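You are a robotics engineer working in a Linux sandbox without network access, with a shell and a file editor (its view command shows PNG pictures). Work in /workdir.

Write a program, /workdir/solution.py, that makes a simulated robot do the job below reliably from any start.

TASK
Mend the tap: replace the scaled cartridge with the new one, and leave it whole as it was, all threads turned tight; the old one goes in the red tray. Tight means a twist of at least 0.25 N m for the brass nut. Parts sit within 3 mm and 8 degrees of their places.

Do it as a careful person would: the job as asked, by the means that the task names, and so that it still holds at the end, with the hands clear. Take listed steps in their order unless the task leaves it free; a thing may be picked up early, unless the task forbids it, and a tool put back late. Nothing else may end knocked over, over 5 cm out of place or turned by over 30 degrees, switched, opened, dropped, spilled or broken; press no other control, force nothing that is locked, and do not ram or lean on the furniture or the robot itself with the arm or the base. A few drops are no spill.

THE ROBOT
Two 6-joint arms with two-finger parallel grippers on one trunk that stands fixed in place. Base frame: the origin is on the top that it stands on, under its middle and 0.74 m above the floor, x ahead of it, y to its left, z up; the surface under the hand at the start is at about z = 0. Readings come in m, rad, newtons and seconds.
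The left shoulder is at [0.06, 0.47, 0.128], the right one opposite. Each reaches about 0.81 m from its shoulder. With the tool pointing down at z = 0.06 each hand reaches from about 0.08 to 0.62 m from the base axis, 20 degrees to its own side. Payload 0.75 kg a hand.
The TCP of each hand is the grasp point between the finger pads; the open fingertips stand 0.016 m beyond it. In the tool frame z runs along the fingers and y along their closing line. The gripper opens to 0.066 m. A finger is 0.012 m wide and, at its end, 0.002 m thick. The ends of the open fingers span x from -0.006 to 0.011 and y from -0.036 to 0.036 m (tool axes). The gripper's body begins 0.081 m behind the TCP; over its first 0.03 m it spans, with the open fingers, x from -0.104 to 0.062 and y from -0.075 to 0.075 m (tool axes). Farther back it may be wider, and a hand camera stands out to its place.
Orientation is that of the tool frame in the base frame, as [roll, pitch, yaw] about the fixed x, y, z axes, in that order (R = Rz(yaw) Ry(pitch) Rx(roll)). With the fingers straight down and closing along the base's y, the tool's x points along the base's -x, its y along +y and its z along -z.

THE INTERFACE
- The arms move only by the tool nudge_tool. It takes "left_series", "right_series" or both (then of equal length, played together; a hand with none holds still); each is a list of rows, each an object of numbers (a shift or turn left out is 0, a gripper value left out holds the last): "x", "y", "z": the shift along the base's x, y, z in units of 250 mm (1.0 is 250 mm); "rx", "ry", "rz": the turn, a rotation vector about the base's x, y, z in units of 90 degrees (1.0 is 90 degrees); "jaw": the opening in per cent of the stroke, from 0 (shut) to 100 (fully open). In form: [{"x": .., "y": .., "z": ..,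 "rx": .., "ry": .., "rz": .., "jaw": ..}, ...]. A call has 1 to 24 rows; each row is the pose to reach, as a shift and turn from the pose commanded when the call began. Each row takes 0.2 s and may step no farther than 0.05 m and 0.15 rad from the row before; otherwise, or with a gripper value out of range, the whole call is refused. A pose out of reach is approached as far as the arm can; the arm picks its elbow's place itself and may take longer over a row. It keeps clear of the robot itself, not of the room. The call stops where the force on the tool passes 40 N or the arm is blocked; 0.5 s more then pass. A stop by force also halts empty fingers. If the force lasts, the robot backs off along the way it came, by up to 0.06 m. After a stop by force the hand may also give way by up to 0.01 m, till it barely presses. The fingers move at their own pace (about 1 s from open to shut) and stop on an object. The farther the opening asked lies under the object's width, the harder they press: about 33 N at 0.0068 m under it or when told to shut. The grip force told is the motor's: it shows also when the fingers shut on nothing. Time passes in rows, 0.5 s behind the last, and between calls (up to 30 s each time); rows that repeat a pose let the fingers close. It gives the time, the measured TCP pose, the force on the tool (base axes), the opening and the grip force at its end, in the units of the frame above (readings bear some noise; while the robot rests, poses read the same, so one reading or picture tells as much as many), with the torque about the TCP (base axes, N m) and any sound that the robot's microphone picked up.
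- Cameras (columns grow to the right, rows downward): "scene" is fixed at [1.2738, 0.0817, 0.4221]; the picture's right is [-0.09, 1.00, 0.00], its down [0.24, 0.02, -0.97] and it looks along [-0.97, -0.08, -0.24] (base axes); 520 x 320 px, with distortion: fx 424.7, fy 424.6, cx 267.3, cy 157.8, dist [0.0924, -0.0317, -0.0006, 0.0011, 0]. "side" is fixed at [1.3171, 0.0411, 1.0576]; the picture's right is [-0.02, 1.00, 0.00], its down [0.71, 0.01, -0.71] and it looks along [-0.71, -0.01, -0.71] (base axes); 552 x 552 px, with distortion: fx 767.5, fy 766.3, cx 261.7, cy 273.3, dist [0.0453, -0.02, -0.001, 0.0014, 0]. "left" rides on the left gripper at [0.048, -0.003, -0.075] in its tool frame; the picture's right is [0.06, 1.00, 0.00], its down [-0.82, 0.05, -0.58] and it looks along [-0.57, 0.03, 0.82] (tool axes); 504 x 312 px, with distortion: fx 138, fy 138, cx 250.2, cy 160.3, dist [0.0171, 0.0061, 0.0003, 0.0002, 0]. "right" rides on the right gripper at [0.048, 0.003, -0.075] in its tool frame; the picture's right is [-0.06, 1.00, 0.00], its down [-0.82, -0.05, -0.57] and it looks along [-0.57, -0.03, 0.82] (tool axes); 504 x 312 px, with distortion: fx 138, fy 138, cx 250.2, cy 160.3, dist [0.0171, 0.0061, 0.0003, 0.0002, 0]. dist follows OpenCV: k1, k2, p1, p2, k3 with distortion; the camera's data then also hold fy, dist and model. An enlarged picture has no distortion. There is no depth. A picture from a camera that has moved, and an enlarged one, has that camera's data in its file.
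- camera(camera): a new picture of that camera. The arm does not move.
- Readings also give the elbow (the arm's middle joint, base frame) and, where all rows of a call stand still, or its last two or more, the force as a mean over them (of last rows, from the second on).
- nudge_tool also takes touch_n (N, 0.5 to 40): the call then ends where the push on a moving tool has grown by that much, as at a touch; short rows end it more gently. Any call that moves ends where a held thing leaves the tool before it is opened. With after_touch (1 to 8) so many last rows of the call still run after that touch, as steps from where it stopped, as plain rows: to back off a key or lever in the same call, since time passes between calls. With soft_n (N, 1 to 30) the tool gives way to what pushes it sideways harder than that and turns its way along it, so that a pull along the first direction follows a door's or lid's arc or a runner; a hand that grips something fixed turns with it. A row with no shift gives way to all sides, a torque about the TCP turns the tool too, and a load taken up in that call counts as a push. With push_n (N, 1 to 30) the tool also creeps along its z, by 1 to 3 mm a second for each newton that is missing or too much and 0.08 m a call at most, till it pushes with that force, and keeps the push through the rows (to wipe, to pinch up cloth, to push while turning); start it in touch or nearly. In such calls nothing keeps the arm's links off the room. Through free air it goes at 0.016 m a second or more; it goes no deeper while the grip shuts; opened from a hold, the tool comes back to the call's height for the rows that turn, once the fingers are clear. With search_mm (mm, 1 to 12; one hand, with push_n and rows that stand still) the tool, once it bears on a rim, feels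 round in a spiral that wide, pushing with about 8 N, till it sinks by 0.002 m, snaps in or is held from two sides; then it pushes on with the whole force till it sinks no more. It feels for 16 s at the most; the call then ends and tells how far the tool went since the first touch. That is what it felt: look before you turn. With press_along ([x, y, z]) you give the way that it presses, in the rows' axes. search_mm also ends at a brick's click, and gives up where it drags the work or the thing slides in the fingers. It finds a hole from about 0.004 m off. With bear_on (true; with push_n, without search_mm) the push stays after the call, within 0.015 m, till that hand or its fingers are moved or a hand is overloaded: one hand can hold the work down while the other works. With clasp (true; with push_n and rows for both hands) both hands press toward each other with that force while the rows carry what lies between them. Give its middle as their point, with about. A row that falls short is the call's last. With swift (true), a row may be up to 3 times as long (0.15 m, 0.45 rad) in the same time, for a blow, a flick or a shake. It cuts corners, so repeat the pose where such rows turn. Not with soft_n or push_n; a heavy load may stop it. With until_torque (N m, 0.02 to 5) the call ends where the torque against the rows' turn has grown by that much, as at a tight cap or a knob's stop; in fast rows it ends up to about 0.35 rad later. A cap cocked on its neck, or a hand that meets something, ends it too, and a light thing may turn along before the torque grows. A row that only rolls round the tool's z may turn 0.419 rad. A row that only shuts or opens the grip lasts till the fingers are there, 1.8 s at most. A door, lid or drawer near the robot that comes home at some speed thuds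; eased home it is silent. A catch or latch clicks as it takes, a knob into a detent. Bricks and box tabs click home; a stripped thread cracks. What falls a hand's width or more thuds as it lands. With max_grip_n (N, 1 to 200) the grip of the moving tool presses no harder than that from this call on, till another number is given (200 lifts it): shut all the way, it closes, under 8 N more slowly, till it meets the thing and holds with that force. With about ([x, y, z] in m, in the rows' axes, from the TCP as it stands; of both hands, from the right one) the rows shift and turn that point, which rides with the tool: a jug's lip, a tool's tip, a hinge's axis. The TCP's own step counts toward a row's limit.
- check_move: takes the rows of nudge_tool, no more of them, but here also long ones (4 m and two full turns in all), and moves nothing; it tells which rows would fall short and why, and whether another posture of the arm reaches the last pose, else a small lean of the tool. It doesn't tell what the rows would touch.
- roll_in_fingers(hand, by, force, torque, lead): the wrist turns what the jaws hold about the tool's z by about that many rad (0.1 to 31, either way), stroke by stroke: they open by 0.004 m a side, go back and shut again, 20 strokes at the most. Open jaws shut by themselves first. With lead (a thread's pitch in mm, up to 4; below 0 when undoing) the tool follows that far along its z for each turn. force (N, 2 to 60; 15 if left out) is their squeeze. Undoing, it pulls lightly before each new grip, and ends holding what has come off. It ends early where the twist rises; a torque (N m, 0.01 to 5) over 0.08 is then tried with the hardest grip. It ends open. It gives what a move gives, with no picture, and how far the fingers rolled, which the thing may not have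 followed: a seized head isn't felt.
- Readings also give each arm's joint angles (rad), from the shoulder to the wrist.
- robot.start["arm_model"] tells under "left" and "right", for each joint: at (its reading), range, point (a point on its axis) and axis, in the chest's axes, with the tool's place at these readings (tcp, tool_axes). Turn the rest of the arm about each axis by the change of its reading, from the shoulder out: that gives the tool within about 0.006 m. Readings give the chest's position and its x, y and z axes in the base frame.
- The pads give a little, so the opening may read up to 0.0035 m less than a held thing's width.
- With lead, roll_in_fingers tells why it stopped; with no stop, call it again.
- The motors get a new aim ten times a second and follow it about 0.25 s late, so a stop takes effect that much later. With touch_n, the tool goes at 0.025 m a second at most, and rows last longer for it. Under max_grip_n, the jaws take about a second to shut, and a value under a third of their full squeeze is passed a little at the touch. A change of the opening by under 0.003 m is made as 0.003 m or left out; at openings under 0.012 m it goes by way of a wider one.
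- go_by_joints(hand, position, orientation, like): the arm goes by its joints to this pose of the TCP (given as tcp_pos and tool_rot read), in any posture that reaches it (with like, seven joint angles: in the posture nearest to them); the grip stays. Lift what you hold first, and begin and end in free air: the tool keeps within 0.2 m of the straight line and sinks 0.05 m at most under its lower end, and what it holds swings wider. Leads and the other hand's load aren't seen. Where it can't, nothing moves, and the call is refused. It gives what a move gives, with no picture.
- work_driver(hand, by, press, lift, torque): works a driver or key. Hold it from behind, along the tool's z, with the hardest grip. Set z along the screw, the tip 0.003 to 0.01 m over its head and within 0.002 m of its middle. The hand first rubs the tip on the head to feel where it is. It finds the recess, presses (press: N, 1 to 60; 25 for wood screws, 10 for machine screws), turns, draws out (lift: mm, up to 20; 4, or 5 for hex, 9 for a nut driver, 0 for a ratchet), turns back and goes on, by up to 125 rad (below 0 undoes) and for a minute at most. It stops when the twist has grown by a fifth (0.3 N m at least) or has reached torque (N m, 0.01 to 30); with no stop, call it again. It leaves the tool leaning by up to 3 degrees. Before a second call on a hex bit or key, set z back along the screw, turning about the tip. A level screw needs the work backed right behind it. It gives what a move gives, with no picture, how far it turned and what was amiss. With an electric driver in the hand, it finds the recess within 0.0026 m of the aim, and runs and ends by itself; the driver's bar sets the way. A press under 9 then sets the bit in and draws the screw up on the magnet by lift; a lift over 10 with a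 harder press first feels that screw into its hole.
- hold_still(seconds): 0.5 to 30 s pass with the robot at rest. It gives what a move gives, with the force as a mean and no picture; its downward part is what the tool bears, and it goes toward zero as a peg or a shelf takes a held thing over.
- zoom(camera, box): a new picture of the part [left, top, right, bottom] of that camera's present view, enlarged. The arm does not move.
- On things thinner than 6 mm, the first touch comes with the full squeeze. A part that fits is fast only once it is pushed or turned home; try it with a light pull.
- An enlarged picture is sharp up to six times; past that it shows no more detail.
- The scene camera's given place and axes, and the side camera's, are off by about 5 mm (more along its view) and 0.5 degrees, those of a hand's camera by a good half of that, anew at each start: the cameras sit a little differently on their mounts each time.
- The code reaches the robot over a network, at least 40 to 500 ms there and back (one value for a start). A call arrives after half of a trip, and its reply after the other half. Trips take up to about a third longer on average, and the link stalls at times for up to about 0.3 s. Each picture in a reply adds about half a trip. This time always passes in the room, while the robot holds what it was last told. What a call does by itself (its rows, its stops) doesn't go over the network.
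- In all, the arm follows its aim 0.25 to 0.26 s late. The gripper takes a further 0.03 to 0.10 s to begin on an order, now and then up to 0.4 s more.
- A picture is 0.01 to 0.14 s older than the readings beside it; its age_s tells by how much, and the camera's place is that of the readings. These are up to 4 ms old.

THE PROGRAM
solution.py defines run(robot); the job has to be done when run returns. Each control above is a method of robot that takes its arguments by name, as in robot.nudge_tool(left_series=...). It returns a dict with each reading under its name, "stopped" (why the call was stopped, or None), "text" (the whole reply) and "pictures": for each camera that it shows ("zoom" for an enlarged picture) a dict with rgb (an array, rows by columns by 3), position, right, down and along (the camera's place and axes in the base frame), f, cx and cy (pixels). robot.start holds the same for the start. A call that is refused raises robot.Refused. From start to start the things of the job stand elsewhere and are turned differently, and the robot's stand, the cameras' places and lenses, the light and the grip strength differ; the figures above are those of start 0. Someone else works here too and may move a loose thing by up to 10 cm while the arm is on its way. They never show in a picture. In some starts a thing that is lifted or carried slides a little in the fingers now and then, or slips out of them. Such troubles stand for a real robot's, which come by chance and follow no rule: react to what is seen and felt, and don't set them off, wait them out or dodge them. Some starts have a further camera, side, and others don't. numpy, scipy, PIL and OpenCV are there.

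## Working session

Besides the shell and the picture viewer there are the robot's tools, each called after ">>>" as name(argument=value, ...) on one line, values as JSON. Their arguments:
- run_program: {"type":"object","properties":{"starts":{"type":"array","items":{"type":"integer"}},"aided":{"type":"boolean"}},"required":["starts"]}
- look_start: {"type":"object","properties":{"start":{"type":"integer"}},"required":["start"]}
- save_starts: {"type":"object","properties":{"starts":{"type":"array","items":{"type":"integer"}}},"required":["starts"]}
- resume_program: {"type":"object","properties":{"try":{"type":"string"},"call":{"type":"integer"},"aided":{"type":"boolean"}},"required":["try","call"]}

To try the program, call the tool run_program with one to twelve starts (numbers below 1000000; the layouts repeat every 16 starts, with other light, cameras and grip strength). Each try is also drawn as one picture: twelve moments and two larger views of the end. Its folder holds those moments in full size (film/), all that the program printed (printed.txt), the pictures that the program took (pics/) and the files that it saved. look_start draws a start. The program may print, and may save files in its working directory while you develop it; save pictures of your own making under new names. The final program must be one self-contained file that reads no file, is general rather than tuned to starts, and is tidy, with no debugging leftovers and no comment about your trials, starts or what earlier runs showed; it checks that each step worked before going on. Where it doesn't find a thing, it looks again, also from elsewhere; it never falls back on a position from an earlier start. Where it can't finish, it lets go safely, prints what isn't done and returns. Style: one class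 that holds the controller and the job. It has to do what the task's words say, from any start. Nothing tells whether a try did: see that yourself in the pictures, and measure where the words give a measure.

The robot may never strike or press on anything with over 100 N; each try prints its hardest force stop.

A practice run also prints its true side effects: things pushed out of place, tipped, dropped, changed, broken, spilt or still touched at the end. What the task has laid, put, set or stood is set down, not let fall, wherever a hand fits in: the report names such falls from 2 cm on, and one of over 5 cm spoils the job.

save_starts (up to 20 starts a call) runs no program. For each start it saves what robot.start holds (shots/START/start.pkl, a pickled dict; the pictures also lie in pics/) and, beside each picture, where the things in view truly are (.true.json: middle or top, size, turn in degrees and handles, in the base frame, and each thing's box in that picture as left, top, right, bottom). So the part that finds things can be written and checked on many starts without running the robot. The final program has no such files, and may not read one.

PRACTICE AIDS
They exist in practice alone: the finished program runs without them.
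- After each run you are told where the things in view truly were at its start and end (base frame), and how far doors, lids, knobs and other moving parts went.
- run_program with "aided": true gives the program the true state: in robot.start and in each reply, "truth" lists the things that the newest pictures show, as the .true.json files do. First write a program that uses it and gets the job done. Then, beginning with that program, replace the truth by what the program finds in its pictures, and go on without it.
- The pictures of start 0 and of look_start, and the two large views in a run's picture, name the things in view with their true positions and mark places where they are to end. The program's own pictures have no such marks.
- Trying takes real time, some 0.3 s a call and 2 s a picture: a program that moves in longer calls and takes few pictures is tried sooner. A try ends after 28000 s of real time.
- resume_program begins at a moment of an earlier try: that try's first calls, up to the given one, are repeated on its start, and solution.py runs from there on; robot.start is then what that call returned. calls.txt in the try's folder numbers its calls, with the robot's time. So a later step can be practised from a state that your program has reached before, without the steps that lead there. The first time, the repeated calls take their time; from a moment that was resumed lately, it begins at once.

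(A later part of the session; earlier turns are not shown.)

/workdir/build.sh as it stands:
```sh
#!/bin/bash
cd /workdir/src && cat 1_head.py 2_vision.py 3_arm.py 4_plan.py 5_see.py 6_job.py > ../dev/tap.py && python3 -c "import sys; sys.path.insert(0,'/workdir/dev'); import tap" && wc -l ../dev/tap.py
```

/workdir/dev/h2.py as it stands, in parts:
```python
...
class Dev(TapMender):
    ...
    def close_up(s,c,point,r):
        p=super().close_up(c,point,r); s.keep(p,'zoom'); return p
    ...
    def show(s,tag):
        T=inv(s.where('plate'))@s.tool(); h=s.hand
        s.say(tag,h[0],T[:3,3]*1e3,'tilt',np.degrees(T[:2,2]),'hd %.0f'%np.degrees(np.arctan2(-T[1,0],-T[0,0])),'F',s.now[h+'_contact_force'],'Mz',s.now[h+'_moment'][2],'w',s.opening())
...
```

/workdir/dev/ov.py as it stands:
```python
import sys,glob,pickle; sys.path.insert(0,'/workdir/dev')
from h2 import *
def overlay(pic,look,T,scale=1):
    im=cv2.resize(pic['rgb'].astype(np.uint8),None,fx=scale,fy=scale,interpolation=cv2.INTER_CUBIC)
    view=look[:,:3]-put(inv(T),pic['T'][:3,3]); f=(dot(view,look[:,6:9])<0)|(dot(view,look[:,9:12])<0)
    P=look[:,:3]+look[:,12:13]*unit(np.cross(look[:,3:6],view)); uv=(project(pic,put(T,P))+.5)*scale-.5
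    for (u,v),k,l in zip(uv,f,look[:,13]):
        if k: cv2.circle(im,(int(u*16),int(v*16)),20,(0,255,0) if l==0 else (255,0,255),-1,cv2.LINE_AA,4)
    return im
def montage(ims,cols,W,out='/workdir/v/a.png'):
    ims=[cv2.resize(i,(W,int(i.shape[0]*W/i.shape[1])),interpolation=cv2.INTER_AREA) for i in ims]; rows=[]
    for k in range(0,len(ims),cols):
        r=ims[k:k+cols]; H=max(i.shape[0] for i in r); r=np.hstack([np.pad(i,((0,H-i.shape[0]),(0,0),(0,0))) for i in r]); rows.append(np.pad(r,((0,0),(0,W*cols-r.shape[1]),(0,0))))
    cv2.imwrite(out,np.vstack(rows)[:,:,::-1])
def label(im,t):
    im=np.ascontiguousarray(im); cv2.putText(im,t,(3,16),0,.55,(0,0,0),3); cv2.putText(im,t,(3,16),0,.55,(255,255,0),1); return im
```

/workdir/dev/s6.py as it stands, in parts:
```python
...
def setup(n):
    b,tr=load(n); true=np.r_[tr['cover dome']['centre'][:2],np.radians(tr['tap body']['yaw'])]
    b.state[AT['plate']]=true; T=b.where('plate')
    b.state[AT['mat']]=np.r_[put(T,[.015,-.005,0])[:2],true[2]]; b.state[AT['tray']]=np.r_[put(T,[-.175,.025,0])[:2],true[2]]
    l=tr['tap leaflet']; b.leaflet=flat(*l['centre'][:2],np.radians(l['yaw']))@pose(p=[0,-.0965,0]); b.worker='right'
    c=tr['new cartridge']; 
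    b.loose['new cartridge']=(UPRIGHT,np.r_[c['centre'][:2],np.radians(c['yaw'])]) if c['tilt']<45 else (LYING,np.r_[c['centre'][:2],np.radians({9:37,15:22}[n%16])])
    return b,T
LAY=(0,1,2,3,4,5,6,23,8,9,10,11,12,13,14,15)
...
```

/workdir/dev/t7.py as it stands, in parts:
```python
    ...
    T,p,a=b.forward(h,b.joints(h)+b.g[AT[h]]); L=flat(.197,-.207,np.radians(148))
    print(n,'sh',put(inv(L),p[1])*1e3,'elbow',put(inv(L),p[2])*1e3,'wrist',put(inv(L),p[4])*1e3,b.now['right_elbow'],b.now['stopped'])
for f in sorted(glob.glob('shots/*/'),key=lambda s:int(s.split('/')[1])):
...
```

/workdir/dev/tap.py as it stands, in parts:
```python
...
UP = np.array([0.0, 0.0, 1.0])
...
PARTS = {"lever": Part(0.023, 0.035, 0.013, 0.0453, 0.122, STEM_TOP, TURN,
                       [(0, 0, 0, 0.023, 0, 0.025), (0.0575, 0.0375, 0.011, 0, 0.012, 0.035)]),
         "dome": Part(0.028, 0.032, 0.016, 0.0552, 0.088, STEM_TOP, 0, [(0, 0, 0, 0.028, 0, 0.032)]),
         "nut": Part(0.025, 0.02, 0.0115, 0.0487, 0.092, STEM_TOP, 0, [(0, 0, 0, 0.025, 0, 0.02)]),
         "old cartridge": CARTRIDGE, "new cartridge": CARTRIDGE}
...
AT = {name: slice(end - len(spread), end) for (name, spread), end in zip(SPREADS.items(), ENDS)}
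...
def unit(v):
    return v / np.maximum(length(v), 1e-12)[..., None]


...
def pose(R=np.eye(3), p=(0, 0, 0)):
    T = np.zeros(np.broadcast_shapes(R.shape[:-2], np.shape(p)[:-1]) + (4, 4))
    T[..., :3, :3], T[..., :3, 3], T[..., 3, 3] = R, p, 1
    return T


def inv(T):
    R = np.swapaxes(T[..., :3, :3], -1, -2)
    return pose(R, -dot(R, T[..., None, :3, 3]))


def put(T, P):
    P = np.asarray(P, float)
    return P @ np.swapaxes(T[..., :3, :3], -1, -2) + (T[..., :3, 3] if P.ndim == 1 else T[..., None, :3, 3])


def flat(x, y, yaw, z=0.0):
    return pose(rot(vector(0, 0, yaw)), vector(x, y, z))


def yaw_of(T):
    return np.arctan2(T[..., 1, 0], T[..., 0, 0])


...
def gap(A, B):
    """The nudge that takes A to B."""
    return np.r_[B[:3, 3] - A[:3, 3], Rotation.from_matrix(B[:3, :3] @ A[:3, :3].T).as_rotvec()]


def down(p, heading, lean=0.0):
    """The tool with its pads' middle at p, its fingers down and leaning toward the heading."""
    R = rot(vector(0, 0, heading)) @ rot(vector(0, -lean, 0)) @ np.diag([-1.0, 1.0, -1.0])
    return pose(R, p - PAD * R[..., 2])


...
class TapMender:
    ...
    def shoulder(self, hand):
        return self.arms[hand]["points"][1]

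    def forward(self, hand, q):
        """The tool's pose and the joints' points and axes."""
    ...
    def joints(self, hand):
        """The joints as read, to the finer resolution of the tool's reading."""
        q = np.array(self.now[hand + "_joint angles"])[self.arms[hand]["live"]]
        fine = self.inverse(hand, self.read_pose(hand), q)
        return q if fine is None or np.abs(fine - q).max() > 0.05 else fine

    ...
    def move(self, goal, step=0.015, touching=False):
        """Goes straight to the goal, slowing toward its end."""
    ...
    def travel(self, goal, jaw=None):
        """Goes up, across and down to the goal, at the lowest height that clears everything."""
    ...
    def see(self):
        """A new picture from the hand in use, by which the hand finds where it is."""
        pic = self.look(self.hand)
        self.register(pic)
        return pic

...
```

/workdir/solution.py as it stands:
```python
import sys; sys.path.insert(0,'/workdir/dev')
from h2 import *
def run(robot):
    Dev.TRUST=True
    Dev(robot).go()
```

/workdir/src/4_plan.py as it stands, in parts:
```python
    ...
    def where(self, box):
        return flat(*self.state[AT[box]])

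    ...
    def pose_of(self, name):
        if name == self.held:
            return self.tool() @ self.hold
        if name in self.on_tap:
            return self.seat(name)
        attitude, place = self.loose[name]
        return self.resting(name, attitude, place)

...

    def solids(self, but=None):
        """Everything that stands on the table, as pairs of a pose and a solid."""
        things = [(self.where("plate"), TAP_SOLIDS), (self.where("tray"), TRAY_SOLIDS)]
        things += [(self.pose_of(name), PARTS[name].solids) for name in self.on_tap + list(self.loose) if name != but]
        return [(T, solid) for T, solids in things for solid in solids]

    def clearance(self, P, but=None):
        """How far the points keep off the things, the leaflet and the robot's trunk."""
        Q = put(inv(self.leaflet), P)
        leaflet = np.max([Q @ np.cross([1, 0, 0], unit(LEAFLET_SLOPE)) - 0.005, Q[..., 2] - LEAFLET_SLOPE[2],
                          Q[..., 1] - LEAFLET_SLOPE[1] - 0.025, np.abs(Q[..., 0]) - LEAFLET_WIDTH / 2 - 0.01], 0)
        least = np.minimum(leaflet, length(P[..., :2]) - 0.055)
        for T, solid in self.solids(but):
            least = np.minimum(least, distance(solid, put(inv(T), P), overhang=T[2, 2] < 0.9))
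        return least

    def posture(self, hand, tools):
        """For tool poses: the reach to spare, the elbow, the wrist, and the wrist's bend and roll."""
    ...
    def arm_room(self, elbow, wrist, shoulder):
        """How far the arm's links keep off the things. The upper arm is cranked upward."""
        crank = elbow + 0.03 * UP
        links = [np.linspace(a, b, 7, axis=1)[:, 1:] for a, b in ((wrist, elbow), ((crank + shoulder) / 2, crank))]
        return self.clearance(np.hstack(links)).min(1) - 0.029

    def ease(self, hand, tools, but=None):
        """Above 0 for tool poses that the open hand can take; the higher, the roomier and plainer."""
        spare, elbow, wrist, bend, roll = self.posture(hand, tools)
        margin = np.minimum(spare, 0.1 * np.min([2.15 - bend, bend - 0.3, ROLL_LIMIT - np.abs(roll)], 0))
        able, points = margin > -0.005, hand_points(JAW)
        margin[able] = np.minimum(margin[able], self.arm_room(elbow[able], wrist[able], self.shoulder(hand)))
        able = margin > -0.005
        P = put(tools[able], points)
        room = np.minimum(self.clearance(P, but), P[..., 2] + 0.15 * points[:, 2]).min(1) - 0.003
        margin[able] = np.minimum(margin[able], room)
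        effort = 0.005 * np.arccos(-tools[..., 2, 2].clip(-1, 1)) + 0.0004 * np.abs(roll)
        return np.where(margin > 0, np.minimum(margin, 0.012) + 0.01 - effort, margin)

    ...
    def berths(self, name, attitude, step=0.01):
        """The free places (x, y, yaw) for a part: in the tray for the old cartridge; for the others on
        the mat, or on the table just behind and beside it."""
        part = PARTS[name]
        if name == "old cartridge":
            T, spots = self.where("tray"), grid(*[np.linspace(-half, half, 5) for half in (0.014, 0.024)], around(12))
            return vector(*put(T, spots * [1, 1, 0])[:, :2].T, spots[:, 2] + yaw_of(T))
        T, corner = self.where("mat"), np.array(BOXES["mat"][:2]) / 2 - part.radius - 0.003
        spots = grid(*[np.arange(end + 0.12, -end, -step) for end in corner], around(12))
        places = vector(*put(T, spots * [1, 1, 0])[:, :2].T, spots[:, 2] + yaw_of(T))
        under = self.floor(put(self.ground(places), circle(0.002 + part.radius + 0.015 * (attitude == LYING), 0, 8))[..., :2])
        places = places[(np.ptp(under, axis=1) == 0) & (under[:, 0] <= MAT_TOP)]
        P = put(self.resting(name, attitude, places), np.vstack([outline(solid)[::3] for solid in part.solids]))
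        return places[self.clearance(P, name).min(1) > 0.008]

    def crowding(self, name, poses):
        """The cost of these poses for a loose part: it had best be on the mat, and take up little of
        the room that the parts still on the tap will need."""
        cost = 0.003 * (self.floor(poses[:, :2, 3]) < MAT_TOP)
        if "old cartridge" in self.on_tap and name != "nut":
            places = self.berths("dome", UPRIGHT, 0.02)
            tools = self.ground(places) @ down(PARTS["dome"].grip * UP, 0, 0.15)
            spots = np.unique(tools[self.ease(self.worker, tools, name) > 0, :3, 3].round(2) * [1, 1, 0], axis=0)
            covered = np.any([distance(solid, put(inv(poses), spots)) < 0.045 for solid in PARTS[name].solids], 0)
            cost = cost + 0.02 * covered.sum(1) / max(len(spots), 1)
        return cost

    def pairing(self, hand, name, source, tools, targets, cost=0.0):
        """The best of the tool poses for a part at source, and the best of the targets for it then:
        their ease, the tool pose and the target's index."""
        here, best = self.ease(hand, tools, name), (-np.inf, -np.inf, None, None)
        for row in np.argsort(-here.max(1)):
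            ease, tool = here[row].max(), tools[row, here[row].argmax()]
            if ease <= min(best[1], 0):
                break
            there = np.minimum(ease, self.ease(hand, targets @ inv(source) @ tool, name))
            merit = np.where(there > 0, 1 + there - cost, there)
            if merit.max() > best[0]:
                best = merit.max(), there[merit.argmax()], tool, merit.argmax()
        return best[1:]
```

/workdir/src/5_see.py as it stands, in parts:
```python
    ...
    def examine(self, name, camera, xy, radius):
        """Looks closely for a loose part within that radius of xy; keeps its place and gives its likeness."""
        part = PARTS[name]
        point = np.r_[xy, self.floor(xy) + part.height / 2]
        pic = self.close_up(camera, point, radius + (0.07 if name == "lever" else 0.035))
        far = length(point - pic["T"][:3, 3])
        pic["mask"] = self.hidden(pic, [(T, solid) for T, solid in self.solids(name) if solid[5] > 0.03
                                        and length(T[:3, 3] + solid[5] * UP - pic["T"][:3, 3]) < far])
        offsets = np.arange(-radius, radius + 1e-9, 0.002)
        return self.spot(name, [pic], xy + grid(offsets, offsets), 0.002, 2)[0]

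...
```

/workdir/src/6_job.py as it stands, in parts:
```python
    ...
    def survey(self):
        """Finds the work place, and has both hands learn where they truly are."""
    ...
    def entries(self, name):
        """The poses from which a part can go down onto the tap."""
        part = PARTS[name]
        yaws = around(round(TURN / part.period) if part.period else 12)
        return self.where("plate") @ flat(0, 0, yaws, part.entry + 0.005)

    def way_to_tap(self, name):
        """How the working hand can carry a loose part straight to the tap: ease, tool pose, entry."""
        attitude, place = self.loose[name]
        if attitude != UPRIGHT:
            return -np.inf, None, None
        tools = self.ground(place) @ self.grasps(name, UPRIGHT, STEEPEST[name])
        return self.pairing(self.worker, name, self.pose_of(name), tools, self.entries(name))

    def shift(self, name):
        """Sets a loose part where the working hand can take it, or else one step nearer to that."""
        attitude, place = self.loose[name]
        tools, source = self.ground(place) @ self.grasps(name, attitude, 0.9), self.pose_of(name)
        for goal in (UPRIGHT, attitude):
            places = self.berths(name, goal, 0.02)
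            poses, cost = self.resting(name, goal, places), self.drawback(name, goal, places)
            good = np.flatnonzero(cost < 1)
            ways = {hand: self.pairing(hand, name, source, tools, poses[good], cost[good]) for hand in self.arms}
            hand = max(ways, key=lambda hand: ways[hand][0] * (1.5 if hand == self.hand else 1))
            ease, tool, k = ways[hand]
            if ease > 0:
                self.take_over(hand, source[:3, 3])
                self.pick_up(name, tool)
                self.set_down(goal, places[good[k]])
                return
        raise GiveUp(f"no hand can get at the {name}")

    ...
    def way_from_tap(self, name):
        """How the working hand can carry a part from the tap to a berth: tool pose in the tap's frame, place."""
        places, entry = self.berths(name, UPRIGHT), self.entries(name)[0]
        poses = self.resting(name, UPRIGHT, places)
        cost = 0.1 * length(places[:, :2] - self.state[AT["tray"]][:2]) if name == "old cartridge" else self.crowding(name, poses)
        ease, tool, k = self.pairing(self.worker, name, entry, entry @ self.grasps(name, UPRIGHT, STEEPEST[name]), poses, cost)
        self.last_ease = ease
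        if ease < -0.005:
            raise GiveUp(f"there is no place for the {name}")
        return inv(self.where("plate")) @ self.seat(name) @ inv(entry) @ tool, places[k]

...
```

```bash
cd /workdir; python3 - <<'E'
p='src/4_plan.py'; s=open(p).read()
s=s.replace('''        things += [(self.pose_of(name), PARTS[name].solids) for name in self.on_tap + list(self.loose) if name != but]''',
'''        names = [] if but in self.loose and "cartridge" in but else self.on_tap
        things += [(self.pose_of(name), PARTS[name].solids) for name in names + list(self.loose) if name != but]''') if 0 else s
s=s.replace('''    def solids(self, but=None):''','''    def solids(self, but=()):''').replace('''if name != but]''','''if name not in but]''')
s=s.replace('''def clearance(self, P, but=None)''','''def clearance(self, P, but=())''').replace('''def ease(self, hand, tools, but=None)''','''def ease(self, hand, tools, but=())''')
s=s.replace('''self.clearance(P, name)''','''self.clearance(P, [name])''').replace('''self.ease(self.worker, tools, name) > 0''','''self.ease(self.worker, tools, [name, "lever"]) > 0''')
s=s.replace('''def pairing(self, hand, name, source, tools, targets, cost=0.0):''','''def pairing(self, hand, but, source, tools, targets, cost=0.0):''')
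s=s.replace('''self.ease(hand, tools, name), (-np.inf''','''self.ease(hand, tools, but), (-np.inf''').replace('''targets @ inv(source) @ tool, name)''','''targets @ inv(source) @ tool, but)''')
open(p,'w').write(s)
p='src/6_job.py'; s=open(p).read()
s=s.replace('''self.pairing(self.worker, name, self.pose_of(name), tools, self.entries(name))''','''self.pairing(self.worker, [name] + self.on_tap, self.pose_of(name), tools, self.entries(name))''')
s=s.replace('''self.pairing(hand, name, source''','''self.pairing(hand, [name], source''').replace('''self.ease(hand, tools, name)''','''self.ease(hand, tools, [name])''').replace('''self.pairing(self.worker, name, entry''','''self.pairing(self.worker, [name], entry''')
open(p,'w').write(s)
p='src/5_see.py'; s=open(p).read()
s=s.replace('self.solids(name)','self.solids([name])')
open(p,'w').write(s)
E
./build.sh; cd dev; OMP_NUM_THREADS=1 python3 s7.py
```

```text
1457 ../dev/tap.py
2 l lean 0.00 -> upright [244.5 -35.5] l -2/0.00 d 20/0.15 n 19/0.15 o 21/0.15 | back 20/0.45 19/0.15 21/0.15 -2/0.00 3s
0 l lean 0.00 -> upright [244.5 -15.5] l 11/0.00 d 21/0.15 n 19/0.15 o 21/0.15 | back 20/0.45 19/0.15 21/0.15 11/0.00 4s
3 l lean 0.00 -> upright [184.5 -55.5] l 14/0.00 d 21/0.15 n 19/0.15 o 21/0.15 | back 20/0.45 19/0.15 21/0.15 14/0.00 3s
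4 FAIL there is no place for the lever 0s
1 l lean 0.00 -> upright [244.5  64.5] FAIL there is no place for the lever 3s
5 l 22/0.00 d 22/0.00 n 21/0.00 o 22/0.00 | back 20/0.30 21/0.00 22/0.00 22/0.00 1s
6 l 22/0.00 d 22/0.00 n 21/0.00 o 22/0.00 | back 18/0.45 21/0.00 22/0.00 22/0.00 1s
8 l lean 0.00 -> upright [244.5 -35.5] FAIL there is no place for the lever 2s
23 l lean 0.00 -> upright [244.5 -35.5] l -4/0.00 d 20/0.30 n 19/0.15 o 21/0.15 | back 20/0.45 19/0.15 21/0.15 -4/0.00 3s
10 l lean 0.30 -> upright [204.5 -15.5] FAIL there is no place for the lever 3s
9 l lean 0.00 -> lying [204.5 -75.5] l lean 0.90 -> upright [244.5  64.5] FAIL there is no place for the lever 5s
11 l lean 0.00 -> upright [224.5 -15.5] FAIL there is no place for the lever 2s
14 FAIL there is no place for the lever 0s
12 l lean 0.00 -> upright [244.5 -15.5] FAIL there is no place for the lever 2s
15 l lean 0.60 -> upright [224.5 -35.5] FAIL there is no place for the lever 2s
13 l lean 0.15 -> upright [224.5 -35.5] l 15/0.00 d 21/0.15 n 19/0.15 o 21/0.15 | back 20/0.45 19/0.15 21/0.15 15/0.00 3s
```

View /workdir/v/a.png

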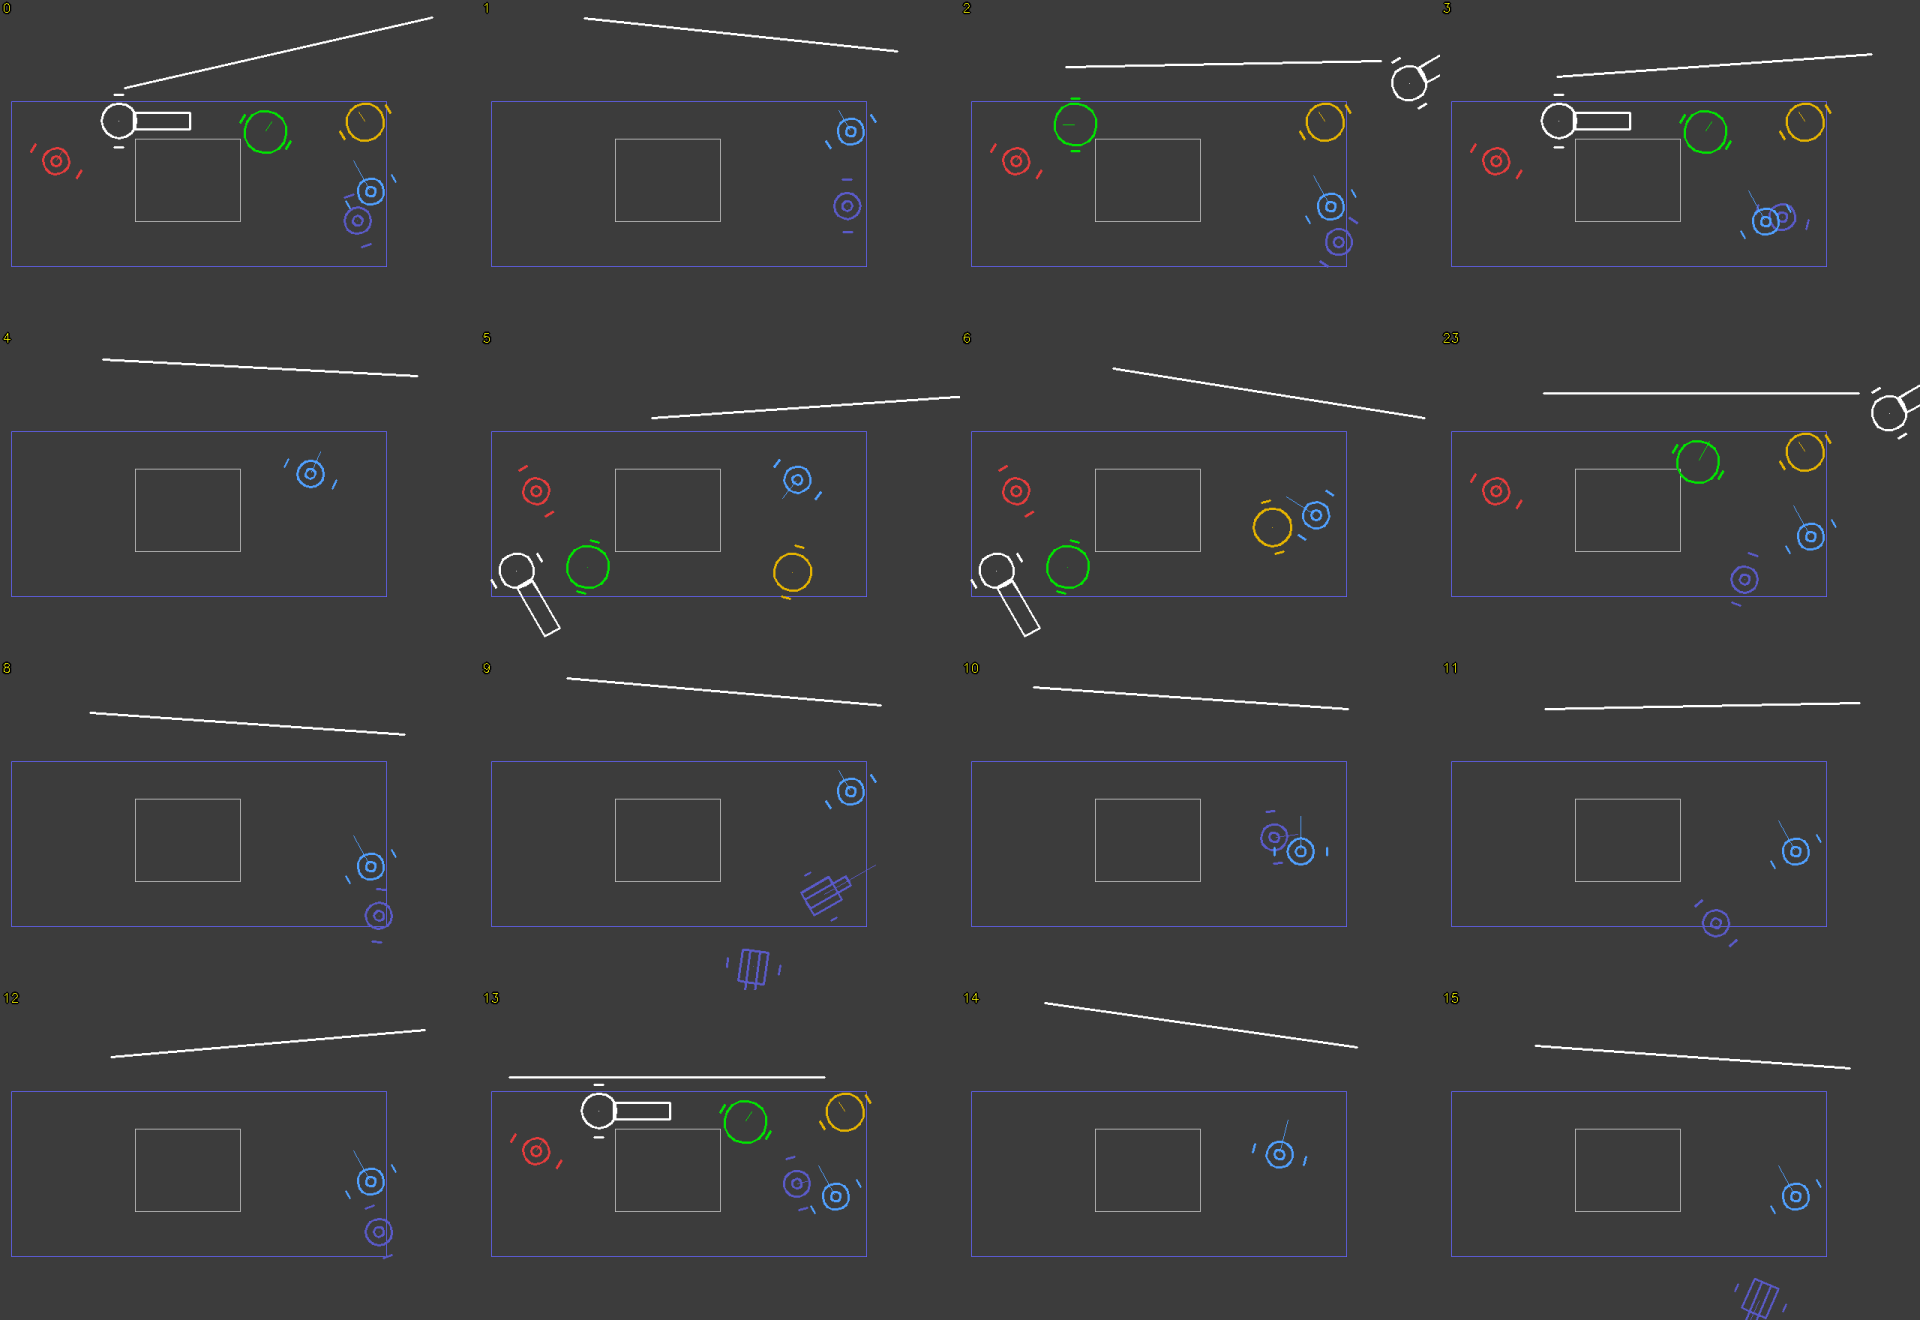

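```bash
cd /workdir/dev; cat > s8.py <<'E'
from s6 import *
for n in LAY:
    b,T=setup(n); out=[]
    for z,lean in((.154,0),(.135,0),(.154,.15),(.154,.3),(.105,0),(.15,.1)):
        tool=down(put(T,[0,0,z]),yaw_of(T)-np.pi/2,lean)[None]
        sp,el,wr,bend,roll=b.posture('right',tool)
        out.append(f'{sp[0]*1e3:4.0f}/{b.arm_room(el,wr,b.shoulder("right"))[0]*1e3:3.0f} ez{el[0,2]*1e3:.0f}')
    top=put(inv(T),put(b.leaflet,[[0,0,0],[0,.152,.265]]))
    print(n,' | '.join(out),top[:,1]*1e3)
b,T=setup(0); a=b.arms['right']; print(a['points'],a['at'],a['axes'])
E
python3 s8.py; ls ../runs/014_start1 ; cat ../runs/014_start1/printed.txt | cut -c1-220 | head -50
```

```text
0    7/  2 ez302 |   14/  5 ez308 |   36/ 29 ez346 |   66/ 51 ez372 |   24/  6 ez311 |   28/ 21 ez335 [169.7 317.8]
1    7/-30 ez303 |   14/-26 ez308 |   36/ -1 ez346 |   66/ 17 ez372 |   24/-24 ez311 |   28/ -8 ez335 [193.2 344.4]
2    7/ -2 ez303 |   14/  1 ez308 |   36/ 25 ez346 |   66/ 48 ez372 |   24/  2 ez311 |   28/ 17 ez335 [154.5 306.5]
3    7/  5 ez303 |   14/  8 ez308 |   36/ 33 ez346 |   67/ 55 ez372 |   24/ 10 ez311 |   28/ 25 ez335 [152.6 304.3]
4    7/-22 ez303 |   14/-20 ez309 |   36/  2 ez347 |   67/ 22 ez372 |   24/-19 ez311 |   28/ -5 ez335 [189.3 341.1]
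5  117/194 ez407 |  126/179 ez406 |  110/167 ez403 |  103/141 ez396 |  139/154 ez402 |  114/176 ez404 [137.1 288.7]
6  117/194 ez407 |  126/178 ez405 |  109/167 ez402 |  102/141 ez396 |  139/154 ez402 |  114/176 ez404 [155.7 305.8]
23    7/ -4 ez303 |   14/ -2 ez309 |   36/ 23 ez346 |   67/ 46 ez372 |   24/ -0 ez311 |   28/ 15 ez335 [155.2 307.2]
8    7/-10 ez303 |   14/ -7 ez308 |   36/ 20 ez346 |   67/ 40 ez372 |   24/ -5 ez311 |   28/ 12 ez335 [154.8 306.4]
9    6/-30 ez302 |   14/-26 ez308 |   36/ -1 ez346 |   66/ 17 ez372 |   24/-24 ez311 |   28/ -8 ez335 [197.3 348.7]
10    6/-21 ez302 |   14/-18 ez308 |   36/  4 ez346 |   66/ 24 ez372 |   24/-17 ez311 |   28/ -4 ez335 [188.7 340.3]
11    7/-13 ez303 |   14/ -8 ez308 |   36/ 19 ez346 |   66/ 39 ez372 |   24/ -6 ez311 |   28/ 12 ez335 [178.6 330.6]
12    7/ -9 ez303 |   14/ -7 ez308 |   36/ 20 ez346 |   66/ 40 ez372 |   24/ -5 ez311 |   28/ 12 ez335 [168.3 319.7]
13    7/  6 ez303 |   14/ 10 ez308 |   36/ 41 ez346 |   67/ 63 ez372 |   24/ 12 ez311 |   28/ 32 ez335 [123.4 275.4]
14    7/-30 ez303 |   14/-26 ez308 |   36/ -1 ez346 |   67/ 17 ez372 |   24/-24 ez311 |   28/ -8 ez335 [192.9 343.5]
15    6/ -6 ez302 |   14/ -3 ez308 |   36/ 22 ez346 |   66/ 44 ez372 |   24/ -1 ez311 |   28/ 14 ez335 [150.5 302.1]
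[[ 0.1 -0.5  0.1]
 [ 0.1 -0.5  0.1]
 [ 0.1 -0.4  0.4]
 [ 0.2 -0.2  0.5]
 [ 0.3 -0.1  0.5]
 [ 0.3 -0.1  0.4]] [ 1.   0.2  1.1 -0.   1.9  1. ] [[ 0.   0.   1. ]
 [-0.9  0.5  0. ]
 [-0.9  0.5  0. ]
 [ 0.5  0.8  0.3]
 [-0.9  0.5 -0. ]
 [-0.  -0.  -1. ]]
calls.txt
film
film.png
log.pkl
pics
printed.txt
solution.py
```

```bash
cd /workdir; cat runs/014_start1/solution.py; cat runs/014_start1/calls.txt | head -20; grep -l -i "leaflet" runs/*/printed.txt; grep -n "STOP" runs/0{15,16,17,18,19,20,21,22,23,24}*/printed.txt | cut -c1-200 | head -20
```

```text
import sys; sys.path.insert(0,'/workdir/dev')
from harness import *
def run(robot):
    b=Dev(robot); log=[]; h='left'; rng=np.random.default_rng(int(abs(robot.start['left_tcp_pos'][1])*1e5))
    S=np.array([.06,.47,0])
    def P(r,a,z,hd=0): return down(S+[r*np.cos(a),r*np.sin(a),z],a+hd)
    aim=P(.4,-.2,.25)
    b.call('go_by_joints',hand=h,position=list(aim[:3,3]),orientation=list(Rotation.from_matrix(aim[:3,:3]).as_euler('xyz')))
    def go(G,tag,hold=2):
        nonlocal aim
        x=gap(aim,G); n=min(22,max(3,int(np.ceil(1.6*max(np.linalg.norm(x[:3])/.03,np.linalg.norm(x[3:])/.13)))))
        q0=b.joints(h); path=[]; q=q0
        for s in np.linspace(0,1,21):
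            q=b.inverse(h,nudged(aim,x*s),q); path.append(q)
        b.call('nudge_tool',**{h+'_series':b.rows([x*np.sin(np.pi/2*min(i,n)/n) for i in range(1,n+hold+1)])}); aim=G
        q=b.joints(h); T,pts,ax=b.forward(h,q)
        log.append(dict(tag=tag,q0=q0,q=q,path=np.array(path),pts=pts,T=T,F=b.now[h+'_contact_force'],stop=b.now['stopped']))
    for i in range(22):
        r=rng.uniform(.33,.57); z=rng.uniform(.05,.2 if r<.53 else .14); a=rng.uniform(-.3,-.1); hd=rng.uniform(-.6,.6)
        go(P(r,a,z,hd),'far')
        go(P(r-.03,a+.03,z+.02,hd+.1),'near'); go(P(r,a,z,hd),'near')
    pickle.dump(log,open('log.pkl','wb'))
1 1.9 s go_by_joints
2 4.5 s nudge_tool
3 6.3 s nudge_tool
4 8.2 s nudge_tool
5 12.2 s nudge_tool
6 14.0 s nudge_tool
7 15.9 s nudge_tool
8 18.9 s nudge_tool
9 20.7 s nudge_tool
10 22.6 s nudge_tool
11 25.8 s nudge_tool
12 27.7 s nudge_tool
13 29.6 s nudge_tool
14 32.0 s nudge_tool
15 33.8 s nudge_tool
16 35.6 s nudge_tool
17 38.6 s nudge_tool
18 40.5 s nudge_tool
19 42.3 s nudge_tool
20 44.6 s nudge_tool
runs/004_start0/printed.txt
runs/016_start0/printed.txt:13:   STOP 22 nudge_tool stopped in row 7 (right hand): the force on the tool changed by as much as was asked; the commanded pose now l
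runs/017_start0/printed.txt:31:   STOP 27 nudge_tool stopped in row 7 (right hand): the force on the tool changed by as much as was asked; the commanded pose now l
runs/017_start0/printed.txt:50:   STOP 41 nudge_tool stopped in row 9 (right hand): the force on the tool changed by as much as was asked; the commanded pose now l
runs/021_start0/printed.txt:1:   STOP 181 nudge_tool stopped in row 7 (right hand): the arm was blocked (upper arm on something outside); the commanded pose is now
runs/021_start0/printed.txt:3:   STOP 184 nudge_tool stopped in row 9 (right hand): the arm was blocked (upper arm on something outside); the commanded pose is now
runs/021_start0/printed.txt:5:   STOP 185 nudge_tool stopped in row 4 (right hand): the arm was blocked (upper arm on something outside); the commanded pose is now
runs/022_start0/printed.txt:44:   STOP 259 nudge_tool stopped in row 6 (right hand): the torque grew by the amount asked; the commanded pose is now the measured one
runs/023_start0/printed.txt:20:   STOP 274 nudge_tool stopped in row 1 (right hand): the held thing left the tool; the commanded pose is now the measured one
```

```bash
cd /workdir; cat > solution.py <<'E'
import sys; sys.path.insert(0,'/workdir/dev')
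from h2 import *
def run(robot):
    d=Dev(robot); d.survey(); T=d.where('plate')
    l=d.truth['tap leaflet']; L=flat(*l['centre'][:2],np.radians(l['yaw']))@pose(p=[0,-.0965,0])
    print(l, gap(L,d.leaflet)*1e3)
    def info(tag):
        q=d.joints('right')+d.state[AT['right']]; _,P,ax=d.forward('right',q); S,E=put(inv(L),P[1]),put(inv(L),P[2])
        u=unit(E-S); k=(.152-S[1])/u[1]; hz=unit(u*[1,1,0]); top=S+hz*((.152-S[1])/hz[1]); top[2]=.265
        n=unit(UP-u*u[2]); d.show(tag); print('    along %.0f below %.0f elbow z %.0f'%((top-S)@u*1e3,-(top-S)@n*1e3,E[2]*1e3), d.now['right_elbow'])
    hd=yaw_of(T)+np.pi
    d.travel(down(put(T,[-.08,.06,.19]),hd)); d.see()
    for y,z in((.05,.11),(.035,.11),(.02,.11),(.01,.11),(0,.11),(0,.135),(0,.154),(-.005,.14),(-.01,.11),(-.017,.1)):
        g=down(put(T,[-.08,y,z]),hd)
        try: st=d.move(g,.008,touching=True)
        except Retry as e: print(e); break
        print(y,z,st,gap(g,d.tool())[:3]*1e3); info('at')
        if st: break
    d.close_up('scene',put(L,[-.1,.152,.265]),.15)
    d.close_up('left',put(L,[-.1,.152,.265]),.15)
    if 'side' in d.shots: d.close_up('side',put(L,[-.1,.152,.265]),.15)
E
```

```text
(no output)
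```

>>> run_program(starts=[1], aided=true)

```text
start 1: the program ran to its end; ended at 65 s after 29 calls; force stops 0; side effects: basin mixer leaflet is still touched; picture: runs/026_start1/film.png
truly, at the start (base frame, m): new cartridge middle [0.308, 0.102, 0.039], turned -44.0 degrees; cover dome middle [0.453, -0.092, 0.104], turned 135.0 degrees; tap lever middle [0.427, -0.066, 0.14], turned 135.0 degrees; red tray top [0.559, -0.233, 0.012], turned 135.0 degrees; tap leaflet middle [0.172, -0.22, 0.133], turned 129.0 degrees; tap body middle [0.433, -0.072, 0.054], turned 135.0 degrees; blue work mat middle [0.445, -0.078, 0.004], turned 135.0 degrees; red tray middle [0.559, -0.233, 0.018], turned 135.0 degrees
truly, at the end (base frame, m): new cartridge middle [0.308, 0.102, 0.039], turned -44.0 degrees; cover dome middle [0.453, -0.092, 0.104], turned 135.0 degrees; tap lever middle [0.427, -0.066, 0.14], turned 135.0 degrees; red tray top [0.559, -0.233, 0.012], turned 135.0 degrees; tap body middle [0.433, -0.072, 0.054], turned 135.0 degrees; red tray middle [0.559, -0.233, 0.018], turned 135.0 degrees; blue work mat middle [0.445, -0.078, 0.004], turned 135.0 degrees; tap leaflet middle [0.173, -0.219, 0.133], turned 129.0 degrees; green draining board middle [0.349, -0.265, -0.138], turned 45.0 degrees
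1  0.   0.   0.  -0.2]
0.05 0.11 None [-0.4 -0.3 -1.1]
[17 46s] at r [-79.9  50.4 116.9] tilt [-0. -0.] hd -180 F [1.9, 0.2, 0.8] Mz 0.02 w 0.0659
    along 229 below 48 elbow z 355 [0.232, -0.358, 0.355]
0.035 0.11 None [-0.  -0.4  0.1]
[18 48s] at r [-80.3  35.3 118.1] tilt [-0.   0.1] hd 180 F [-4.5, -3.6, -0.3] Mz -0.02 w 0.0659
    along 231 below 34 elbow z 341 [0.243, -0.349, 0.3411]
0.02 0.11 None [-0.5 -0.5 -0.8]
[19 50s] at r [-80.   20.7 117.2] tilt [-0.   0.1] hd 180 F [-5.6, -2.9, -1.7] Mz 0.01 w 0.0659
    along 233 below 19 elbow z 327 [0.2541, -0.3411, 0.327]
0.01 0.11 None [-0.2  0.2 -1.5]
[20 52s] at r [-79.8  10.  116.5] tilt [0.1 0.2] hd 180 F [-6.2, -3.9, -1.4] Mz -0.02 w 0.0659
    along 234 below 5 elbow z 313 [0.2619, -0.3341, 0.313]
0 0.11 None [ 1.4 -0.6 -1.1]
[21 54s] at r [-81.4  -0.6 116.9] tilt [-0.   0.1] hd 180 F [-6.6, -4.5, -1.7] Mz 0.0 w 0.0659
    along 234 below -9 elbow z 298 [0.2719, -0.3281, 0.297]
0 0.135 None [ 0.4 -1.  -1.1]
[22 56s] at r [-81.    0.4 141.9] tilt [0.  0.2] hd 180 F [-5.8, -3.9, -2.4] Mz -0.01 w 0.0659
    along 233 below -13 elbow z 294 [0.2728, -0.3261, 0.2939]
[23 58s] TEXT nudge_tool ['the right upper arm leant on something, up to 9 N']
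0 0.154 None [-0.4 -1.7  2.3]
[23 58s] at r [-80.9   1.5 164.3] tilt [-0. -0.] hd -180 F [-6.4, -4.8, -2.4] Mz 0.0 w 0.0659
    along 233 below -19 elbow z 287 [0.2761, -0.324, 0.288]
[24 60s] TEXT nudge_tool ['the right upper arm leant on something, up to 16 N']
-0.005 0.14 None [-0.9 -1.6  2.4]
[24 60s] at r [-80.5  -3.2 150.4] tilt [ 0.1 -0.3] hd -180 F [-7.3, -4.8, -1.4] Mz -0.03 w 0.0659
    along 233 below -20 elbow z 285 [0.2778, -0.3229, 0.285]
[25 62s] TEXT nudge_tool ['the right upper arm leant on something, up to 19 N']
-0.01 0.11 None [ 1.3 -1.7  6.2]
[25 62s] at r [-82.1  -9.7 124.2] tilt [-0.1 -0.5] hd 180 F [-4.4, -3.7, 0.1] Mz 0.01 w 0.0659
    along 233 below -22 elbow z 283 [0.278, -0.323, 0.2842]
[26 64s] STOP nudge_tool stopped in row 4 (right hand): the arm was blocked (upper arm on something outside); the c
[26 64s] TEXT nudge_tool ['the right upper arm leant on something, up to 45 N', 'hardest press of base, trunk or arm so far: 45 N']
-0.017 0.1 stopped in row 4 (right hand): the arm was blocked (upper arm on something outside); the commanded pose is now the measured one [ 0.5 -3.7 31.9]
[26 64s] at r [-83.  -14.8 139.9] tilt [-0.5 -2.6] hd 180 F [1.1, 1.9, 1.4] Mz 0.01 w 0.0659
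    along 233 below -23 elbow z 282 [0.2789, -0.322, 0.282]
```

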